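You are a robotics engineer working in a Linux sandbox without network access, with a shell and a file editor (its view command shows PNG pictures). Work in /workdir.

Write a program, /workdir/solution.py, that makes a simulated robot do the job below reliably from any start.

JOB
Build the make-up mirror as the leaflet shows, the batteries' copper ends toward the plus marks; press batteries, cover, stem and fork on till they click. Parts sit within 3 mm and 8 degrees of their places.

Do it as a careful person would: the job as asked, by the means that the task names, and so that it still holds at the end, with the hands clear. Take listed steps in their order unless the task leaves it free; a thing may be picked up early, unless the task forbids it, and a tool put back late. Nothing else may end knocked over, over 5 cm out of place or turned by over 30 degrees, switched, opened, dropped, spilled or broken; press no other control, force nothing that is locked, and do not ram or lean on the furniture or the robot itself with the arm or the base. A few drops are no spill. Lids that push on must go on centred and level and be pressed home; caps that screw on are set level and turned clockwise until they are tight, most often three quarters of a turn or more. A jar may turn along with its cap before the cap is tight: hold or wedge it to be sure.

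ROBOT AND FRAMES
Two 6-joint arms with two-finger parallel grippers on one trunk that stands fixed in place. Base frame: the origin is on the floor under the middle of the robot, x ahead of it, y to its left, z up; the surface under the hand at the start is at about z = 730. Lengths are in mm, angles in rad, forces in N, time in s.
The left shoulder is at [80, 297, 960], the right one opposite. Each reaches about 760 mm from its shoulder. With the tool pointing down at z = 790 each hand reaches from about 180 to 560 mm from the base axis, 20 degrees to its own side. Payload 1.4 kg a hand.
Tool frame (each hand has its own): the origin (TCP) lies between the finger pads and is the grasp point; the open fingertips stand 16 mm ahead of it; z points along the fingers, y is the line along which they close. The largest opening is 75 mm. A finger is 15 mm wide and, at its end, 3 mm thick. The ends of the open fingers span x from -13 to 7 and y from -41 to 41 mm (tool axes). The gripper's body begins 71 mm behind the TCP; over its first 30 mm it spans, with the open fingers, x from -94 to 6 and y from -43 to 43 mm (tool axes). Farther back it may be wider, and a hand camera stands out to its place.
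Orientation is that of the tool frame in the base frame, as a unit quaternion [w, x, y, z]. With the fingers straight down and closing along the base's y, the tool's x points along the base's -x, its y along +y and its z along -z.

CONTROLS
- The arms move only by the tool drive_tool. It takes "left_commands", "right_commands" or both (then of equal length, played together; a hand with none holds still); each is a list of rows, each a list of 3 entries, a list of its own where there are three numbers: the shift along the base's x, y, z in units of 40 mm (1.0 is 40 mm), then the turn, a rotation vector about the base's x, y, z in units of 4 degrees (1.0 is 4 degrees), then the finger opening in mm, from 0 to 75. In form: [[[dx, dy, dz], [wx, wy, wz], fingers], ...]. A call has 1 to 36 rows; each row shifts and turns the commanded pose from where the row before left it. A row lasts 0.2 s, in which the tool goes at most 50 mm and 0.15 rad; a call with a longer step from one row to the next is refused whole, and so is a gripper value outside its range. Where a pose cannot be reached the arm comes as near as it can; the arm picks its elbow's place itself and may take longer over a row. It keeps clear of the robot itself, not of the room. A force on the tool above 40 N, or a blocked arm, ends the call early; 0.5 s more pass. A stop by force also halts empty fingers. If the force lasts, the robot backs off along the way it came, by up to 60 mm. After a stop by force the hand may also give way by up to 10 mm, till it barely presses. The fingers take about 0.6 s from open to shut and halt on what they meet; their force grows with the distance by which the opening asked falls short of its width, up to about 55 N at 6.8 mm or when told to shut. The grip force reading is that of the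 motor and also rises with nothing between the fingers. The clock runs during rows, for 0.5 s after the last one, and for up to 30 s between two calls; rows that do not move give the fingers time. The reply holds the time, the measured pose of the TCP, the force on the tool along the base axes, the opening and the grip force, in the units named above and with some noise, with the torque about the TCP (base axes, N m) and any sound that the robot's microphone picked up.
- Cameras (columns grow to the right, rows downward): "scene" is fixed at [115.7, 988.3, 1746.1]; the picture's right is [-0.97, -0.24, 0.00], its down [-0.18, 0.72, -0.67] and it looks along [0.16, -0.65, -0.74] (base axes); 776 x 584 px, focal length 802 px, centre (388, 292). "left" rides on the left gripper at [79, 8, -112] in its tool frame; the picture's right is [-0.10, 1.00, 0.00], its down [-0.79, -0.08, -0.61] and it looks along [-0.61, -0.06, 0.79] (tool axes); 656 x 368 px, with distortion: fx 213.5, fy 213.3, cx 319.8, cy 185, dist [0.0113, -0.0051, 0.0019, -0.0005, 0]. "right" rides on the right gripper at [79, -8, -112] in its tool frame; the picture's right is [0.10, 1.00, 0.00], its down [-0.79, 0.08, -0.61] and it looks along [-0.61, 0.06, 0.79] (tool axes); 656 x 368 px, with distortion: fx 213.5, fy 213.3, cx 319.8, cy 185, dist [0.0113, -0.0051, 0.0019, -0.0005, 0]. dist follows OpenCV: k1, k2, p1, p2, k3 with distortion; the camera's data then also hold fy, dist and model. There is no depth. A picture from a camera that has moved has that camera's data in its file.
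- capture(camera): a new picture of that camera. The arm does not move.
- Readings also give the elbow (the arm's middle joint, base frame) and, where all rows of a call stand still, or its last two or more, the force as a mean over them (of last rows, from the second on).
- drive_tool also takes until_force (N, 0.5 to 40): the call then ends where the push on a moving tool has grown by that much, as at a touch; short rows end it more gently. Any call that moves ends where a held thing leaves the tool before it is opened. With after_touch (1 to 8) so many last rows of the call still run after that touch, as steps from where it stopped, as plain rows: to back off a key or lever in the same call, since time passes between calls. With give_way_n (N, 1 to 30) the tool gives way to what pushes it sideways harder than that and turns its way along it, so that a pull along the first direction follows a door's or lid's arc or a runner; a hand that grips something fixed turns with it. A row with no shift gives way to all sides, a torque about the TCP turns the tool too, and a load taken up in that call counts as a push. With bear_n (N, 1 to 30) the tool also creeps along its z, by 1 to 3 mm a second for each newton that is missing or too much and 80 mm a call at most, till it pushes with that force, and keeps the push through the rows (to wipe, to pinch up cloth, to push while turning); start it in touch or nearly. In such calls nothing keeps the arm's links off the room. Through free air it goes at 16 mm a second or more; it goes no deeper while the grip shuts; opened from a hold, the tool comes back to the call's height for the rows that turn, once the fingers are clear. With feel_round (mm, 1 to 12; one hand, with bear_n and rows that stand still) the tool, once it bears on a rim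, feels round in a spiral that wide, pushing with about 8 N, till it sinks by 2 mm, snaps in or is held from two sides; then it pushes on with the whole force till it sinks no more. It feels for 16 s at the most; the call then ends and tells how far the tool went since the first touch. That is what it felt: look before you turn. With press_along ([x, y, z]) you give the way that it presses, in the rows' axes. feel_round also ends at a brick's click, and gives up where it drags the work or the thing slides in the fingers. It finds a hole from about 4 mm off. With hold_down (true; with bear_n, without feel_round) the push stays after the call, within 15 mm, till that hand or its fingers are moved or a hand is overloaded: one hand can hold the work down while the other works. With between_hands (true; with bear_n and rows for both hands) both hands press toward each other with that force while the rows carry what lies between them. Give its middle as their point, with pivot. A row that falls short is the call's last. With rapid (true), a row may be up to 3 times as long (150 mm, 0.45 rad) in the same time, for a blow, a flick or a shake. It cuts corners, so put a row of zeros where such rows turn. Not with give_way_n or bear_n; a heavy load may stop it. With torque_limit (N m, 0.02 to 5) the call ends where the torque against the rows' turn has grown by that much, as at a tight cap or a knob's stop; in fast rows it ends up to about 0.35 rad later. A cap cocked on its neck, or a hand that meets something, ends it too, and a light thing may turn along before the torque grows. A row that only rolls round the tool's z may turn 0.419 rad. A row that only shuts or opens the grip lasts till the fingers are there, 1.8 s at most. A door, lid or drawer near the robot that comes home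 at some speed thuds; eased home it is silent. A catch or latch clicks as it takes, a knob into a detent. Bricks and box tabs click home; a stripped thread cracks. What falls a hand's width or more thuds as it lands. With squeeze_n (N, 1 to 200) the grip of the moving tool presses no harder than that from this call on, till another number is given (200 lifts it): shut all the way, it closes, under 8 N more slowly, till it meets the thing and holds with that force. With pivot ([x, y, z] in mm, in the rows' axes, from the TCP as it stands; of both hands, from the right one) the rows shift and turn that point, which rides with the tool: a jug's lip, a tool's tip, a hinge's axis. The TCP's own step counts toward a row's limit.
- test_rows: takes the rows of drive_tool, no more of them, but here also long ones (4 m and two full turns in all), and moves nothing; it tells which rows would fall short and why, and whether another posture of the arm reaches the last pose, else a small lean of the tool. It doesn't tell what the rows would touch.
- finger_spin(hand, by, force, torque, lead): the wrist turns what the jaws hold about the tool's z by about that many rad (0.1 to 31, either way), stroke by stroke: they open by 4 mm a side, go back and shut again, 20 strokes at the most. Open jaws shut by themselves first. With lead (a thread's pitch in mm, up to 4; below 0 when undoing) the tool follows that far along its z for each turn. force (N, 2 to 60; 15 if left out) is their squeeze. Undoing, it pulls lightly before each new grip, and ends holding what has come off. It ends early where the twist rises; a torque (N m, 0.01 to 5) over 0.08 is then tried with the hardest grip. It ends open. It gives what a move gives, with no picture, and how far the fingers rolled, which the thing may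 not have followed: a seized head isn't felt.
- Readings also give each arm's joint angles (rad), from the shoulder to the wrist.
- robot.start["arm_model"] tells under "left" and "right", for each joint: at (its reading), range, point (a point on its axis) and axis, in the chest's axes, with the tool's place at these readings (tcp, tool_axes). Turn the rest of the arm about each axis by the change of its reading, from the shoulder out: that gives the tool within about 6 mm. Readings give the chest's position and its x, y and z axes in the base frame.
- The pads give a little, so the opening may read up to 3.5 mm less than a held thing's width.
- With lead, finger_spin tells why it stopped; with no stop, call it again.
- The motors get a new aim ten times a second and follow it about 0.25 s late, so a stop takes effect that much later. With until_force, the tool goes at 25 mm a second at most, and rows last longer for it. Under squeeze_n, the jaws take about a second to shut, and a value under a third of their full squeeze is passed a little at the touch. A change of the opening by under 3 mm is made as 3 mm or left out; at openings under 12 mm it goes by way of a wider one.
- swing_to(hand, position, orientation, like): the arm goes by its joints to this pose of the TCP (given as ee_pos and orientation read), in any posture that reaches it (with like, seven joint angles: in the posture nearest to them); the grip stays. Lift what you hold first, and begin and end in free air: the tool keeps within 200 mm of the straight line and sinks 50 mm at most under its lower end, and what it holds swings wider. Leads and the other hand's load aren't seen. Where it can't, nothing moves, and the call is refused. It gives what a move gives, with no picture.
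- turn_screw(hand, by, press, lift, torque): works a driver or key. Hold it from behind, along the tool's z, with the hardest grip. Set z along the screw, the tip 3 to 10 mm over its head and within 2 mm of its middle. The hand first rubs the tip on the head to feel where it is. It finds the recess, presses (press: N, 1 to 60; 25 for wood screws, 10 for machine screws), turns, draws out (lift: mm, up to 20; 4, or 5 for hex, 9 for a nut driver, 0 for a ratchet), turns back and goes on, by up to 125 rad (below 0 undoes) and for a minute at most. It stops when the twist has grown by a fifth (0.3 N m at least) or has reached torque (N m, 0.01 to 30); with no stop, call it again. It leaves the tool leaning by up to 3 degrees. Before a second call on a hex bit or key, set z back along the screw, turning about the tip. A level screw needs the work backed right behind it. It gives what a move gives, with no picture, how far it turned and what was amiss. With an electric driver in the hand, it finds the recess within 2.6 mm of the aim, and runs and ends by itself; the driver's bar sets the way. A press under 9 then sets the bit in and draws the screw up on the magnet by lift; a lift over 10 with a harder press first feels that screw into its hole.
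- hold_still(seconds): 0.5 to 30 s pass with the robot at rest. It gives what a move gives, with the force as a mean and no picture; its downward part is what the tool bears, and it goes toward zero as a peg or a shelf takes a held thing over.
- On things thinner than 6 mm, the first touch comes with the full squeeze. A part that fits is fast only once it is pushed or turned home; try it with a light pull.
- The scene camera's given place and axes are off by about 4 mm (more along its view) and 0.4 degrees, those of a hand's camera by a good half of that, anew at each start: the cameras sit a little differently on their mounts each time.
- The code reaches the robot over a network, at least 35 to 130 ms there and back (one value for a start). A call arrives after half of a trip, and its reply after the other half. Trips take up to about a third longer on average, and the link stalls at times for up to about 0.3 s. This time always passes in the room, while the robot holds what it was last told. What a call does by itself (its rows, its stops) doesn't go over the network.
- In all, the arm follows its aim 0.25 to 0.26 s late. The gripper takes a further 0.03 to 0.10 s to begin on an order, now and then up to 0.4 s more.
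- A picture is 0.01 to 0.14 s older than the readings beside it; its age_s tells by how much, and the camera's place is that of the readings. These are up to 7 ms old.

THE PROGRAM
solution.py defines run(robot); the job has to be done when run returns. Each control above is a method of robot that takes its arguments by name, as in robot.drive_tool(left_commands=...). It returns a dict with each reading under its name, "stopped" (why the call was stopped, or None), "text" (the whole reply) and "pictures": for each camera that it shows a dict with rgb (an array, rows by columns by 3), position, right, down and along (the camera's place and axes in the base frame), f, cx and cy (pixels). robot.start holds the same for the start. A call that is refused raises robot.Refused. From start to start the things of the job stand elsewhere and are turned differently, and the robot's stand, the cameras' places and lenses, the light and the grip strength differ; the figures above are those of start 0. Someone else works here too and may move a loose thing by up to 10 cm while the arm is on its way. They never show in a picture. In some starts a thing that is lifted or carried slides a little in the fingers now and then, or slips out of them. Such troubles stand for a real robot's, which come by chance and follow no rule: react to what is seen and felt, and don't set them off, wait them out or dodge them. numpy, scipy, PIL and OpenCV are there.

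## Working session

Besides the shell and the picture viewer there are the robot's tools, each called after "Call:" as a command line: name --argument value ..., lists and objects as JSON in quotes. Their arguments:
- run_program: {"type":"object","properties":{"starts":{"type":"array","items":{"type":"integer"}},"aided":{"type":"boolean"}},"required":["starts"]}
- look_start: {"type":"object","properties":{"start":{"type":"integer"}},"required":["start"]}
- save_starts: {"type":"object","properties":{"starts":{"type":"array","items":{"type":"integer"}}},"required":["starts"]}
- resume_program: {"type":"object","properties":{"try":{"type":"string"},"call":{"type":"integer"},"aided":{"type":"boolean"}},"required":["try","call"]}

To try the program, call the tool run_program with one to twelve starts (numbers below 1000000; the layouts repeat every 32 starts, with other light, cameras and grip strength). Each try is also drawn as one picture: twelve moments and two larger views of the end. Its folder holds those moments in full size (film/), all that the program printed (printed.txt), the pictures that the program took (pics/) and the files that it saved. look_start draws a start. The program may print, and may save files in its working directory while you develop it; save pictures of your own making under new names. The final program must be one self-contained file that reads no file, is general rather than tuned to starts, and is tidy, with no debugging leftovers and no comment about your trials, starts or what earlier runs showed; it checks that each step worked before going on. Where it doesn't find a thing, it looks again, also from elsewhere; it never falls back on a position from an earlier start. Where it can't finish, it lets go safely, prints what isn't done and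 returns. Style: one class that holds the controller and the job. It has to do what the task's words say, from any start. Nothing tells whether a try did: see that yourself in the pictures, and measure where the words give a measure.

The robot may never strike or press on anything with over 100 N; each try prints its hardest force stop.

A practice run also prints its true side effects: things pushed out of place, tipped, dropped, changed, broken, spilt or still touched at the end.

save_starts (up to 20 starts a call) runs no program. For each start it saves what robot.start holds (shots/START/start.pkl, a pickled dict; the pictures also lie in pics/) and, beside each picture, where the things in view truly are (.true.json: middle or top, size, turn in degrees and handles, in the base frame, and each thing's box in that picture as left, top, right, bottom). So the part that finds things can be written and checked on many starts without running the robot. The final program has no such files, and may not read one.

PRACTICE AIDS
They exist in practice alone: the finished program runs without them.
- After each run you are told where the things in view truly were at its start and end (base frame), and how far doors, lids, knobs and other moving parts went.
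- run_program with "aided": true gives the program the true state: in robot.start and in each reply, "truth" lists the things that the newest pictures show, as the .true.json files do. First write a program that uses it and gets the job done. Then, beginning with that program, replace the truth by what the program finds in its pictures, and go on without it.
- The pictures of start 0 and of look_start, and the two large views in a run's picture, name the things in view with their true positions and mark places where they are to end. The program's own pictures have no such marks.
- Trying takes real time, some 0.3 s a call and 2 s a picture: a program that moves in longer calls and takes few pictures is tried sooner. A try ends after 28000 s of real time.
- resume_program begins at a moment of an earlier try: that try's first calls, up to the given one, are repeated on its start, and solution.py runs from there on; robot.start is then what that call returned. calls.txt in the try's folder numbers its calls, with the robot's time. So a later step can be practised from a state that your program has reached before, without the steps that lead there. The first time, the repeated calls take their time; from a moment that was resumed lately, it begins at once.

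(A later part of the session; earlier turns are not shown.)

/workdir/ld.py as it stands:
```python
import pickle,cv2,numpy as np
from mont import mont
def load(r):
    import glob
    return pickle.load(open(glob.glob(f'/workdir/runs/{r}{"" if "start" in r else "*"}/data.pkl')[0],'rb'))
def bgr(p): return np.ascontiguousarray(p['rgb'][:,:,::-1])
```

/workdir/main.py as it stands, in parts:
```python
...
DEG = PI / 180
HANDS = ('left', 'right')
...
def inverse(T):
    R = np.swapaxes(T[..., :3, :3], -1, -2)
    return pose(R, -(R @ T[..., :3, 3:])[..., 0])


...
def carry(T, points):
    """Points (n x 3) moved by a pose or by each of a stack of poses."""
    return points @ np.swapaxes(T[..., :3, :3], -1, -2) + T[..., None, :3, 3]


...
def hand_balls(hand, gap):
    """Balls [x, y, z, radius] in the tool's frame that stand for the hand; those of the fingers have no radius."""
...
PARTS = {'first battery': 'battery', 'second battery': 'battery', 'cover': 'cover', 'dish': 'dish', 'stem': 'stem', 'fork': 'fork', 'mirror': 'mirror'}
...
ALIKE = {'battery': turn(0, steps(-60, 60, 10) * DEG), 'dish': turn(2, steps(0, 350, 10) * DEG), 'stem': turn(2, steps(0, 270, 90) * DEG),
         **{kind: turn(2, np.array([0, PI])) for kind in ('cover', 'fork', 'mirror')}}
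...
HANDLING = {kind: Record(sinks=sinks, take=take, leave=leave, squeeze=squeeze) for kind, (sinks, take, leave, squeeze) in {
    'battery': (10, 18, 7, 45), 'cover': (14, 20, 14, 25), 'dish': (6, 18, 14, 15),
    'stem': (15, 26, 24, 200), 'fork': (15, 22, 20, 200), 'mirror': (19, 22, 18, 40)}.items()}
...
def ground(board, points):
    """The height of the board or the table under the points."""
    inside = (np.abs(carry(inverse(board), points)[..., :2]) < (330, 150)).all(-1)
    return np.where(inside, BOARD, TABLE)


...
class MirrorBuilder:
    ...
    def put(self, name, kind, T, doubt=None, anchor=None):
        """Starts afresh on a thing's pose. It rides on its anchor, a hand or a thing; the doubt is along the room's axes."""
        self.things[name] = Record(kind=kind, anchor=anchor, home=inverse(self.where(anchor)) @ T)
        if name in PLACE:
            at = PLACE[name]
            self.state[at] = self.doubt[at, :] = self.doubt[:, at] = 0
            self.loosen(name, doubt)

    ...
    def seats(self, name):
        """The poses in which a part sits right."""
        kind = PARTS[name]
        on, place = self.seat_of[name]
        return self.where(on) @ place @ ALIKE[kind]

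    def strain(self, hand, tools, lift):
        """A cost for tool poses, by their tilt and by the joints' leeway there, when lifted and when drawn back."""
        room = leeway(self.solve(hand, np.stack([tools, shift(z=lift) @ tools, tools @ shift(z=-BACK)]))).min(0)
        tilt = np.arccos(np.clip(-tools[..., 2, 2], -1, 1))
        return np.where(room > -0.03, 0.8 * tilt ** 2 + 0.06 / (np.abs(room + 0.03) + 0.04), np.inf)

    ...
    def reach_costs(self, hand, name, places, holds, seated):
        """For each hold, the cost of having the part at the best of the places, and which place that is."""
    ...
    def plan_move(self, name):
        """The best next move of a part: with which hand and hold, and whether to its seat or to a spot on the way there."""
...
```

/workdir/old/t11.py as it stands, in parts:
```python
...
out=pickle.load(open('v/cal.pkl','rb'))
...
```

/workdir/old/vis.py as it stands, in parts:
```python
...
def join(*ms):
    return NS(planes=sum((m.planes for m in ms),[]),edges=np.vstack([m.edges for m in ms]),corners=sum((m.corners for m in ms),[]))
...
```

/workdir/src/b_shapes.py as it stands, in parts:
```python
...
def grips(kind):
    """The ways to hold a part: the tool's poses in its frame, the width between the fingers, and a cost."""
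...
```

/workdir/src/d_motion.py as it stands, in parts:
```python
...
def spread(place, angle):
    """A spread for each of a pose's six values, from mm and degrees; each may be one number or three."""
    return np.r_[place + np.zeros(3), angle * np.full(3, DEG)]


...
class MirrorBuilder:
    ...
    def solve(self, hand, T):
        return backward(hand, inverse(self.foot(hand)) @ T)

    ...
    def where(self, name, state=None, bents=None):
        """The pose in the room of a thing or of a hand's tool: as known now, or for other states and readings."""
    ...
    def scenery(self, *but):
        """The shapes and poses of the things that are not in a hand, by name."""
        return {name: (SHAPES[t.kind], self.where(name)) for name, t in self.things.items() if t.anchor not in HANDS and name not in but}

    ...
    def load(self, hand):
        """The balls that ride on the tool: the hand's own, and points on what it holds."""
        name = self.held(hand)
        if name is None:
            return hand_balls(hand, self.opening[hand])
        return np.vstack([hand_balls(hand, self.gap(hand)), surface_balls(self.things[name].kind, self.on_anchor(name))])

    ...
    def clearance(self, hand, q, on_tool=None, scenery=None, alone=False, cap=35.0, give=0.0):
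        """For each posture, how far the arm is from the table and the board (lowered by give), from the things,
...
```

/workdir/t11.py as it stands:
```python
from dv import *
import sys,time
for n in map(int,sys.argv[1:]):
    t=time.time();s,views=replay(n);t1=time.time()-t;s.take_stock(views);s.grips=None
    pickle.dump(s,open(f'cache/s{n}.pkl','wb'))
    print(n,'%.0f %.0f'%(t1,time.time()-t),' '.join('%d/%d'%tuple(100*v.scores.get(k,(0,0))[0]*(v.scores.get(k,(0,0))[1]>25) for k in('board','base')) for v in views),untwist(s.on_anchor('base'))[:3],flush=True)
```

```bash
cd /workdir && export OMP_NUM_THREADS=1 OPENBLAS_NUM_THREADS=1; (python3 t11.py $(seq 0 2 31) > o1.txt & python3 t11.py $(seq 1 2 31) > o2.txt; wait); sort -n o1.txt o2.txt | awk '{s="";for(i=4;i<=NF;i++){split($i,a,"/"); if($i ~ /\// && ((a[1]>0&&a[1]<35)||(a[2]>0&&a[2]<30))) s=s" "$i}; print $1,s,$(NF-3),$(NF-2)}' | tr '\n' ';'
cat > t12.py <<'E'
from dv import *
import sys,time
G={k:grips(k) for k in ALIKE}
for n in map(int,sys.argv[1:]):
    s=pickle.load(open(f'cache/s{n}.pkl','rb'));s.grips=G;out=[];t=time.time()
    for name in PARTS:
        o=name[:4]+':'
        for k in range(3):
            try: m=s.plan_move(name)
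            except Failure as e: o+='FAIL';m=Record(goal=s.seats(name)[len(s.seats(name))//2],seated=True)
            else:
                tl=lambda T:np.arccos(-(T@m.hold)[2,2])/DEG
                o+='%s%d/%d(%.1f)'%(m.hand[0].upper(),tl(s.where(name)),tl(m.goal),m.cost)
            s.put(name,PARTS[name],m.goal,spread(1,1),'base')
            if m.seated: break
        out.append(o)
    print(n,'x%d'%s.where('base')[0,3],' '.join(out),'%.0fs'%(time.time()-t),flush=True)
E
python3 t12.py 0 20
```

```text
0  [-0.04 20.87;1  [-0.11 21.1;2  35/19 54/26 0. 20.45;3  [-0.33 21.27;4  [-0.48 20.84;5  0.53 21.36;6  0.24 21.15;7  0.11 20.73;8  0.05 20.91;9  [-0.01 20.84;10  [-0.13 21.;11  0.36 20.19;12  [-0.01 20.61;13  [-0.18 20.74;14  [-0.23 20.28;15  [-0.85 21.01;16  0.32 21.22;17  [-0.9 20.62;18  0.56 20.53;19  0.18 20.67;20  0.21 21.09;21  0.83 21.33;22  [-0.53 20.58;23  [-0.01 20.52;24  0.81 20.55;25  32/34 [-1.37 20.63;26  [-0.73 20.4;27  0.51 20.16;28  [-0.3 20.39;29  [-0.36 20.49;30  [-1.32 20.88;31  0.47 20.45;0 x419 firs:L0/10(0.9) seco:L11/12(2.3) cove:L12/12(0.8) dish:R0/0(0.3) stem:R2/10(4.8)R20/70(2.3) fork:L5/10(4.4)R30/60(1.9) mirr:L40/40(1.3) 4s
20 x575 firs:L36/25(2.3) seco:FAIL cove:L4/12(1.3) dish:R32/24(0.9) stem:FAIL fork:L20/90(3.8) mirr:FAIL 4s
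```

```bash
cd /workdir && export OMP_NUM_THREADS=1 OPENBLAS_NUM_THREADS=1; (python3 t12.py $(seq 0 2 31) > o1.txt & python3 t12.py $(seq 1 2 31) > o2.txt; wait); sort -n o1.txt o2.txt
```

```text
0 x419 firs:L0/10(0.9) seco:L11/12(2.3) cove:L12/12(0.8) dish:R0/0(0.3) stem:R2/10(4.8)R20/70(2.3) fork:L5/10(4.4)R30/60(1.9) mirr:L40/40(1.3) 4s
1 x446 firs:L1/10(0.9) seco:L0/10(1.0) cove:L0/0(0.5) dish:R6/0(0.2) stem:R20/70(2.2) fork:L5/10(4.4)L30/59(2.0) mirr:R29/29(1.7) 2s
3 x410 firs:L9/9(1.7) seco:L0/10(1.3) cove:L0/0(0.4) dish:R0/0(0.2) stem:R15/14(5.0)R20/70(2.2) fork:L23/70(3.0) mirr:R30/29(1.0) 3s
5 x492 firs:FAIL seco:L11/11(3.4)L0/10(0.9) cove:L12/11(0.6) dish:R0/0(0.2) stem:R21/70(2.2) fork:L5/90(4.2) mirr:FAIL 7s
7 x478 firs:L11/15(2.5) seco:FAIL cove:R2/12(1.3) dish:R1/0(0.2) stem:R21/70(2.3) fork:R46/50(2.0) mirr:FAIL 4s/workdir/t12.py:12: RuntimeWarning: invalid value encountered in arccos
  tl=lambda T:np.arccos(-(T@m.hold)[2,2])/DEG
Traceback (most recent call last):
  File "/workdir/t12.py", line 13, in <module>
    o+='%s%d/%d(%.1f)'%(m.hand[0].upper(),tl(s.where(name)),tl(m.goal),m.cost)
       ~~~~~~~~~~~~~~~^~~~~~~~~~~~~~~~~~~~~~~~~~~~~~~~~~~~~~~~~~~~~~~~~~~~~~~~
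ValueError: cannot convert float NaN to integer
/workdir/t12.py:12: RuntimeWarning: invalid value encountered in arccos
  tl=lambda T:np.arccos(-(T@m.hold)[2,2])/DEG
Traceback (most recent call last):
  File "/workdir/t12.py", line 13, in <module>
    o+='%s%d/%d(%.1f)'%(m.hand[0].upper(),tl(s.where(name)),tl(m.goal),m.cost)
       ~~~~~~~~~~~~~~~^~~~~~~~~~~~~~~~~~~~~~~~~~~~~~~~~~~~~~~~~~~~~~~~~~~~~~~~
ValueError: cannot convert float NaN to integer
```

```bash
cd /workdir && sed -i 's/np.arccos(-(T@m.hold)\[2,2\])/np.arccos(min(1,-(T@m.hold)[2,2]))/' t12.py && export OMP_NUM_THREADS=1 OPENBLAS_NUM_THREADS=1; (python3 t12.py $(seq 0 2 31) > o1.txt & python3 t12.py $(seq 1 2 31) > o2.txt; wait); sort -n o1.txt o2.txt
```

```text
0 x419 firs:L0/10(0.9) seco:L11/12(2.3) cove:L12/12(0.8) dish:R0/0(0.3) stem:R2/10(4.8)R20/70(2.3) fork:L5/10(4.4)R30/60(1.9) mirr:L40/40(1.3) 5s
1 x446 firs:L1/10(0.9) seco:L0/10(1.0) cove:L0/0(0.5) dish:R6/0(0.2) stem:R20/70(2.2) fork:L5/10(4.4)L30/59(2.0) mirr:R29/29(1.7) 3s
2 x370 firs:L1/9(1.1) seco:L10/15(1.6) cove:L1/0(1.2) dish:R0/0(0.2) stem:L50/39(2.2) fork:L26/69(2.6) mirr:R29/29(0.8) 3s
3 x410 firs:L9/9(1.7) seco:L0/10(1.3) cove:L0/0(0.4) dish:R0/0(0.2) stem:R15/14(5.0)R20/70(2.2) fork:L23/70(3.0) mirr:R30/29(1.0) 4s
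4 x479 firs:L0/10(0.7) seco:L10/10(1.4) cove:L1/0(0.4) dish:R11/11(0.5) stem:FAIL fork:L54/29(4.5)L10/10(0.8) mirr:L59/59(2.1) 4s
5 x492 firs:FAIL seco:L11/11(3.4)L0/10(0.9) cove:L12/11(0.6) dish:R0/0(0.2) stem:R21/70(2.2) fork:L5/90(4.2) mirr:FAIL 6s
6 x519 firs:FAIL seco:FAIL cove:L5/11(1.0) dish:R3/11(0.3) stem:R21/70(2.2) fork:L19/90(3.7) mirr:R20/20(2.3) 7s
7 x478 firs:L11/15(2.5) seco:FAIL cove:R2/12(1.3) dish:R1/0(0.2) stem:R21/70(2.3) fork:R46/50(2.0) mirr:FAIL 3s
8 x446 firs:L21/10(2.1) seco:L10/12(1.2) cove:L2/0(0.5) dish:R6/12(0.4) stem:FAIL fork:L1/0(4.5)L40/50(2.0) mirr:L50/50(1.7) 3s
9 x418 firs:FAIL seco:L1/0(3.0)R0/9(0.9) cove:R1/0(0.5) dish:R5/11(0.3) stem:R9/10(4.8)R19/70(2.3) fork:L20/69(2.3) mirr:R19/19(0.7) 8s
10 x464 firs:FAIL seco:L2/10(1.9) cove:L2/11(0.9) dish:R13/0(0.2) stem:R22/70(2.6) fork:L14/80(2.7) mirr:R40/40(1.2) 4s
11 x388 firs:L10/10(4.7)L0/10(0.8) seco:L10/12(1.0) cove:L0/0(1.1) dish:R15/36(2.2)R0/0(0.2) stem:R10/10(5.0)R20/70(2.3) fork:L20/60(1.9) mirr:R20/20(0.7) 7s
12 x543 firs:R23/25(2.2) seco:R17/19(1.6) cove:L36/36(1.4) dish:R7/11(0.3) stem:FAIL fork:L43/50(4.7)R19/19(0.9) mirr:FAIL 3s
13 x455 firs:L0/10(1.0) seco:L23/24(1.7) cove:L25/24(0.8) dish:R3/11(0.3) stem:L51/40(2.3) fork:L31/50(2.5) mirr:R50/50(1.6) 1s
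14 x416 firs:FAIL seco:L0/10(1.6) cove:L2/0(0.5) dish:R0/0(0.2) stem:FAIL fork:L11/19(5.2)R20/70(2.2) mirr:R29/29(0.8) 5s
15 x466 firs:L0/10(0.7) seco:L0/10(1.1) cove:L24/24(0.9) dish:R0/0(0.3) stem:L43/50(4.9)L10/10(0.3) fork:L5/10(5.5)L20/70(2.3) mirr:R50/50(1.5) 3s
16 x502 firs:FAIL seco:R1/10(0.7) cove:R33/48(1.6) dish:R1/0(0.2) stem:R21/70(2.3) fork:L12/80(2.8) mirr:R20/20(3.1) 4s
17 x412 firs:L0/10(0.9) seco:L0/10(0.9) cove:L36/36(1.5) dish:R1/0(0.2) stem:R2/14(6.5)R19/70(2.3) fork:L0/0(5.0)L30/59(2.0) mirr:R19/19(0.7) 4s
18 x510 firs:L23/24(4.5)L12/15(1.4) seco:R10/15(1.4) cove:L25/24(0.8) dish:R0/0(0.3) stem:R16/70(2.2) fork:L22/70(2.4) mirr:FAIL 3s
19 x489 firs:L1/10(0.9) seco:L1/10(0.9) cove:L35/48(2.7) dish:R13/11(0.5) stem:R51/40(3.6) fork:L20/90(4.0) mirr:R39/39(1.3) 3s
20 x575 firs:L36/25(2.3) seco:FAIL cove:L4/12(1.3) dish:R32/24(0.9) stem:FAIL fork:L20/90(3.8) mirr:FAIL 5s
21 x493 firs:FAIL seco:R37/36(2.1) cove:R13/12(0.6) dish:R0/0(0.2) stem:R8/14(5.3)R20/70(2.3) fork:R28/60(2.2) mirr:R29/30(1.3) 5s
22 x411 firs:L2/10(0.8) seco:L2/10(1.2) cove:L5/11(0.5) dish:R1/0(0.3) stem:R3/0(4.6)R19/70(2.2) fork:L41/50(4.2)L10/10(0.8) mirr:R29/29(1.0) 5s
23 x397 firs:L0/10(0.7) seco:L7/23(3.3)R0/10(0.9) cove:L2/0(0.4) dish:R0/0(0.2) stem:R31/59(4.2)R9/10(0.3) fork:L18/80(2.8) mirr:R29/29(0.9) 7s
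24 x523 firs:L2/0(4.1)R0/19(1.7) seco:L25/25(2.3) cove:R48/48(1.8) dish:R4/0(0.3) stem:R31/70(2.5) fork:L47/40(5.6)L40/40(1.6) mirr:FAIL 5s
25 x482 firs:FAIL seco:L1/10(0.7) cove:L10/0(0.5) dish:R4/11(0.3) stem:FAIL fork:L26/70(2.4) mirr:R50/50(1.9) 5s
26 x543 firs:FAIL seco:L1/10(0.9) cove:L0/0(0.5) dish:FAIL stem:L57/40(3.3) fork:L2/90(5.6) mirr:FAIL 6s
27 x382 firs:R1/10(1.1) seco:L0/10(0.8) cove:L2/12(1.4) dish:FAIL stem:R22/70(2.7) fork:L11/19(4.9)L20/70(2.4) mirr:R29/30(0.8) 8s
28 x457 firs:L24/25(3.6) seco:L12/15(4.5) cove:L0/11(0.6) dish:R1/0(0.3) stem:R21/70(2.2) fork:L45/50(2.3) mirr:R40/40(1.2) 8s
29 x394 firs:L1/10(0.9) seco:FAIL cove:L0/0(0.5) dish:R0/0(0.2) stem:R41/50(3.0) fork:L2/0(6.3)R0/90(3.3) mirr:R30/30(1.1) 9s
30 x408 firs:L2/10(1.1) seco:L3/10(1.4) cove:R40/48(1.7) dish:R0/0(0.2) stem:R20/70(2.2) fork:L26/70(2.4) mirr:R30/30(1.0) 2s
31 x444 firs:L0/10(2.1) seco:L11/12(1.3) cove:L4/12(0.5) dish:R11/12(0.4) stem:L50/40(2.0) fork:L1/90(3.8) mirr:L50/50(1.6) 3s
```

```bash
cd /workdir && cat > t13.py <<'E'
from dv import *
import sys,time
G={k:grips(k) for k in ALIKE}
for a in sys.argv[1:]:
    n,key=a.split(':');s=pickle.load(open(f'cache/s{n}.pkl','rb'));s.grips=G
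    for name in PARTS:
        if name.startswith(key): break
        s.put(name,PARTS[name],s.seats(name)[len(s.seats(name))//2],spread(1,1),'base')
    g=G[PARTS[name]];T=s.where(name);b=inverse(s.where('board'))@T
    o=f'{a} at {T[:3,3].round()} board {b[:3,3].round(1)} z-axis {T[:3,2].round(2)} x-axis {T[:3,0].round(2)}'
    for h in HANDS:
        st=s.strain(h,T@g.poses,30.);c=s.reach_costs(h,name,T[None],g,False)[0];c2=s.reach_costs(h,name,s.seats(name),g,True)[0]
        st2=s.strain(h,s.seats(name)[None]@g.poses[:,None],30.).min(1)
        o+=f'\n    {h} pick ik {np.isfinite(st).sum()} ok {np.isfinite(c).sum()} place ik {np.isfinite(st2).sum()} ok {np.isfinite(c2).sum()}'
        ok=np.isfinite(st)
        if ok.any() and not np.isfinite(c).any():
            tools=T@g.poses[ok];q=s.solve(h,tools);ot=hand_balls(h,g.widths[0]+HANDLING[PARTS[name]].take/2)
            C={k:s.clearance(h,q,ot,{k:v},True,9.,4.) for k,v in s.scenery(name).items()}
            tips=carry(tools,ot[ot[:,2]>10,:3]);ab=(tips[...,2]-ground(s.where('board'),tips)).min(1)
            o+=' above %.1f '%ab.max()+str({k:(round(float(c.max()),1),int((c>1).sum())) for k,c in C.items() if c.min()<1 and (c<C['cover']).any()})
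    print(o)
E
python3 t13.py 5:fir 6:fir 6:sec 7:sec 9:fir 10:fir 14:fir 16:fir 21:fir 29:sec 4:stem 8:stem 12:stem 14:stem 20:stem 25:stem 26:dish 27:dish
```

```text
5:fir at [590.  31. 746.] board [-55.9 121.9   6.2] z-axis [ 0.01 -0.02  1.  ] x-axis [ 0.42 -0.91 -0.03]
    left pick ik 100 ok 0 place ik 612 ok 299 above -0.9 {'board': (3.1, 12), 'base': (9.0, 56), 'fittings': (9.0, 98), 'fork': (9.0, 62)}
    right pick ik 152 ok 0 place ik 557 ok 192 above -4.2 {'board': (-0.2, 0), 'base': (8.9, 66), 'second battery': (9.0, 144)}
6:fir at [545. 116. 746.] board [-192.5   28.     6. ] z-axis [0. 0. 1.] x-axis [ 0.61 -0.79  0.  ]
    left pick ik 206 ok 0 place ik 638 ok 272 above 0.6 {'board': (4.6, 39), 'base': (9.0, 197), 'fittings': (9.0, 203), 'fork': (2.1, 11)}
    right pick ik 144 ok 0 place ik 539 ok 200 above -4.4 {'board': (-0.4, 0), 'base': (9.0, 104), 'fittings': (9.0, 132), 'fork': (-0.5, 0), 'second battery': (9.0, 130)}
6:sec at [663. -24. 741.] board [-64.4 159.    1.4] z-axis [ 0.33 -0.02  0.95] x-axis [-0.95  0.    0.33]
    left pick ik 2 ok 0 place ik 626 ok 311 above -10.9 {'board': (-2.2, 0)}
    right pick ik 9 ok 0 place ik 514 ok 216 above -1.3 {'board': (1.2, 1)}
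7:sec at [563.  25. 747.] board [-57.3 111.2   7.3] z-axis [0. 0. 1.] x-axis [ 0.41  0.91 -0.  ]
    left pick ik 254 ok 0 place ik 512 ok 261 above -1.2 {'board': (2.8, 21), 'base': (9.0, 94), 'first battery': (9.0, 167)}
    right pick ik 103 ok 0 place ik 620 ok 301 above -0.1 {'board': (3.9, 24), 'base': (9.0, 21), 'first battery': (9.0, 65)}
9:fir at [193. 124. 735.] board [-203.8 -200.3   -5.3] z-axis [ 0.01 -0.02  1.  ] x-axis [-0.59  0.8   0.02]
    left pick ik 327 ok 0 place ik 505 ok 263 above 0.7 {'stand': (4.0, 21), 'board': (4.7, 51), 'base': (4.7, 51)}
    right pick ik 414 ok 0 place ik 566 ok 288 above 0.6 {'stand': (3.8, 6), 'board': (4.6, 42)}
10:fir at [625. 133. 736.] board [-180.7  165.4   -4.4] z-axis [0.   0.01 1.  ] x-axis [-0.06  1.   -0.01]
    left pick ik 260 ok 0 place ik 697 ok 423 above -0.8 {'board': (1.4, 4), 'fork': (3.2, 13)}
    right pick ik 10 ok 0 place ik 456 ok 216 above -7.1 {'board': (-4.5, 0), 'fork': (-3.1, 0)}
14:fir at [250. 158. 737.] board [-141.  -160.5   -2.8] z-axis [-0.   -0.02  1.  ] x-axis [0.27 0.96 0.02]
    left pick ik 648 ok 0 place ik 698 ok 443 above -2.7 {'stand': (7.1, 198), 'board': (1.4, 5), 'fittings': (7.1, 210)}
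    right pick ik 218 ok 0 place ik 408 ok 216 above -2.8 {'stand': (5.7, 59), 'board': (1.3, 1)}
16:fir at [364. 123. 747.] board [-237.9 -128.     7.1] z-axis [-0.  0.  1.] x-axis [-0.13 -0.99 -0.  ]
    left pick ik 619 ok 0 place ik 530 ok 125 above 3.1 {'board': (7.1, 231), 'fittings': (3.5, 39), 'second battery': (9.0, 483)}
    right pick ik 196 ok 0 place ik 631 ok 351 above 1.7 {'board': (5.7, 47), 'fittings': (1.4, 7), 'second battery': (9.0, 175)}
21:fir at [628.  43. 746.] board [-189.2  141.4    6.1] z-axis [ 0.01 -0.    1.  ] x-axis [ 0.99 -0.13 -0.01]
    left pick ik 104 ok 0 place ik 527 ok 151 above -1.1 {'board': (2.9, 9), 'fittings': (9.0, 103)}
    right pick ik 46 ok 0 place ik 630 ok 351 above -4.0 {'board': (0.0, 0)}
29:sec at [579. -29. 736.] board [ 31.8 202.4  -3.9] z-axis [0.02 0.02 1.  ] x-axis [-0.69 -0.72  0.03]
    left pick ik 202 ok 0 place ik 417 ok 300 above -2.6 {'board': (1.4, 5), 'base': (1.4, 5), 'leaflet': (1.4, 5)}
    right pick ik 120 ok 0 place ik 504 ok 288 above -1.1 {'rack': (2.8, 9), 'mirror': (2.8, 12)}
4:stem at [ 490. -150.  755.] board [261.   17.   14.9] z-axis [ 0.45  0.89 -0.03] x-axis [-0.08  0.01 -1.  ]
    left pick ik 313 ok 0 place ik 646 ok 410 above 0.6 {'board': (4.6, 24), 'base': (9.0, 180), 'rack': (9.0, 192), 'mirror': (9.0, 173), 'dish': (9.0, 177)}
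    right pick ik 104 ok 0 place ik 388 ok 192 above 3.7 {'board': (7.7, 23), 'base': (9.0, 50), 'rack': (9.0, 65), 'mirror': (9.0, 49), 'dish': (9.0, 62)}
8:stem at [651.  -6. 747.] board [129.3 213.5   7.4] z-axis [ 0.8   0.6  -0.06] x-axis [ 0.05 -0.17 -0.98]
    left pick ik 81 ok 0 place ik 674 ok 414 above -2.6 {'board': (1.0, 0), 'base': (1.0, 0), 'leaflet': (-0.8, 0)}
    right pick ik 0 ok 0 place ik 500 ok 280
12:stem at [ 507. -258.  755.] board [210.6 -24.3  15.2] z-axis [ 0.94  0.34 -0.03] x-axis [ 0.   -0.1  -0.99]
    left pick ik 25 ok 0 place ik 356 ok 112 above -5.2 {'board': (-1.7, 0), 'base': (7.6, 5), 'dish': (8.3, 8)}
    right pick ik 61 ok 0 place ik 582 ok 302 above 4.0 {'board': (8.0, 22), 'base': (9.0, 47), 'rack': (9.0, 52), 'mirror': (8.8, 21), 'dish': (9.0, 44)}
14:stem at [513. -73. 758.] board [ 63.4 123.1  17.9] z-axis [ 0.78  0.6  -0.21] x-axis [-0.16 -0.13 -0.98]
    left pick ik 189 ok 0 place ik 638 ok 410 above -1.4 {'board': (0.8, 0), 'base': (9.0, 53), 'dish': (8.2, 52)}
    right pick ik 0 ok 0 place ik 646 ok 446
20:stem at [708. -93. 756.] board [ 93.7 147.1  15.7] z-axis [-0.4   0.92 -0.04] x-axis [-0.1  -0.08 -0.99]
    left pick ik 117 ok 0 place ik 384 ok 112 above 3.2 {'board': (1.1, 1), 'base': (-2.3, 0), 'fittings': (9.0, 40), 'fork': (9.0, 40), 'dish': (9.0, 7)}
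    right pick ik 256 ok 0 place ik 348 ok 108 above -3.9 {'board': (-0.0, 0), 'base': (2.9, 5), 'rack': (9.0, 97), 'mirror': (9.0, 83), 'dish': (9.0, 13)}
25:stem at [ 594. -131.  756.] board [185.  122.2  16.2] z-axis [ 0.97  0.15 -0.17] x-axis [-0.15 -0.15 -0.98]
    left pick ik 12 ok 0 place ik 606 ok 374 above -0.4 {'board': (-1.1, 0), 'base': (2.5, 1), 'rack': (-1.4, 0), 'mirror': (0.7, 0), 'dish': (0.5, 0)}
    right pick ik 0 ok 0 place ik 544 ok 284
26:dish at [ 683. -134.  739.] board [243.5 151.8  -1.1] z-axis [0.37 0.09 0.93] x-axis [ 0.07 -1.    0.07]
    left pick ik 0 ok 0 place ik 504 ok 504
    right pick ik 0 ok 0 place ik 216 ok 180
27:dish at [ 196. -252.  738.] board [ 262.7 -156.2   -1.6] z-axis [-0.31  0.01  0.95] x-axis [-0.02 -1.    0.  ]
    left pick ik 111 ok 0 place ik 648 ok 648 above 19.1 {'stand': (9.0, 6), 'board': (9.0, 98)}
    right pick ik 173 ok 8 place ik 648 ok 504
```

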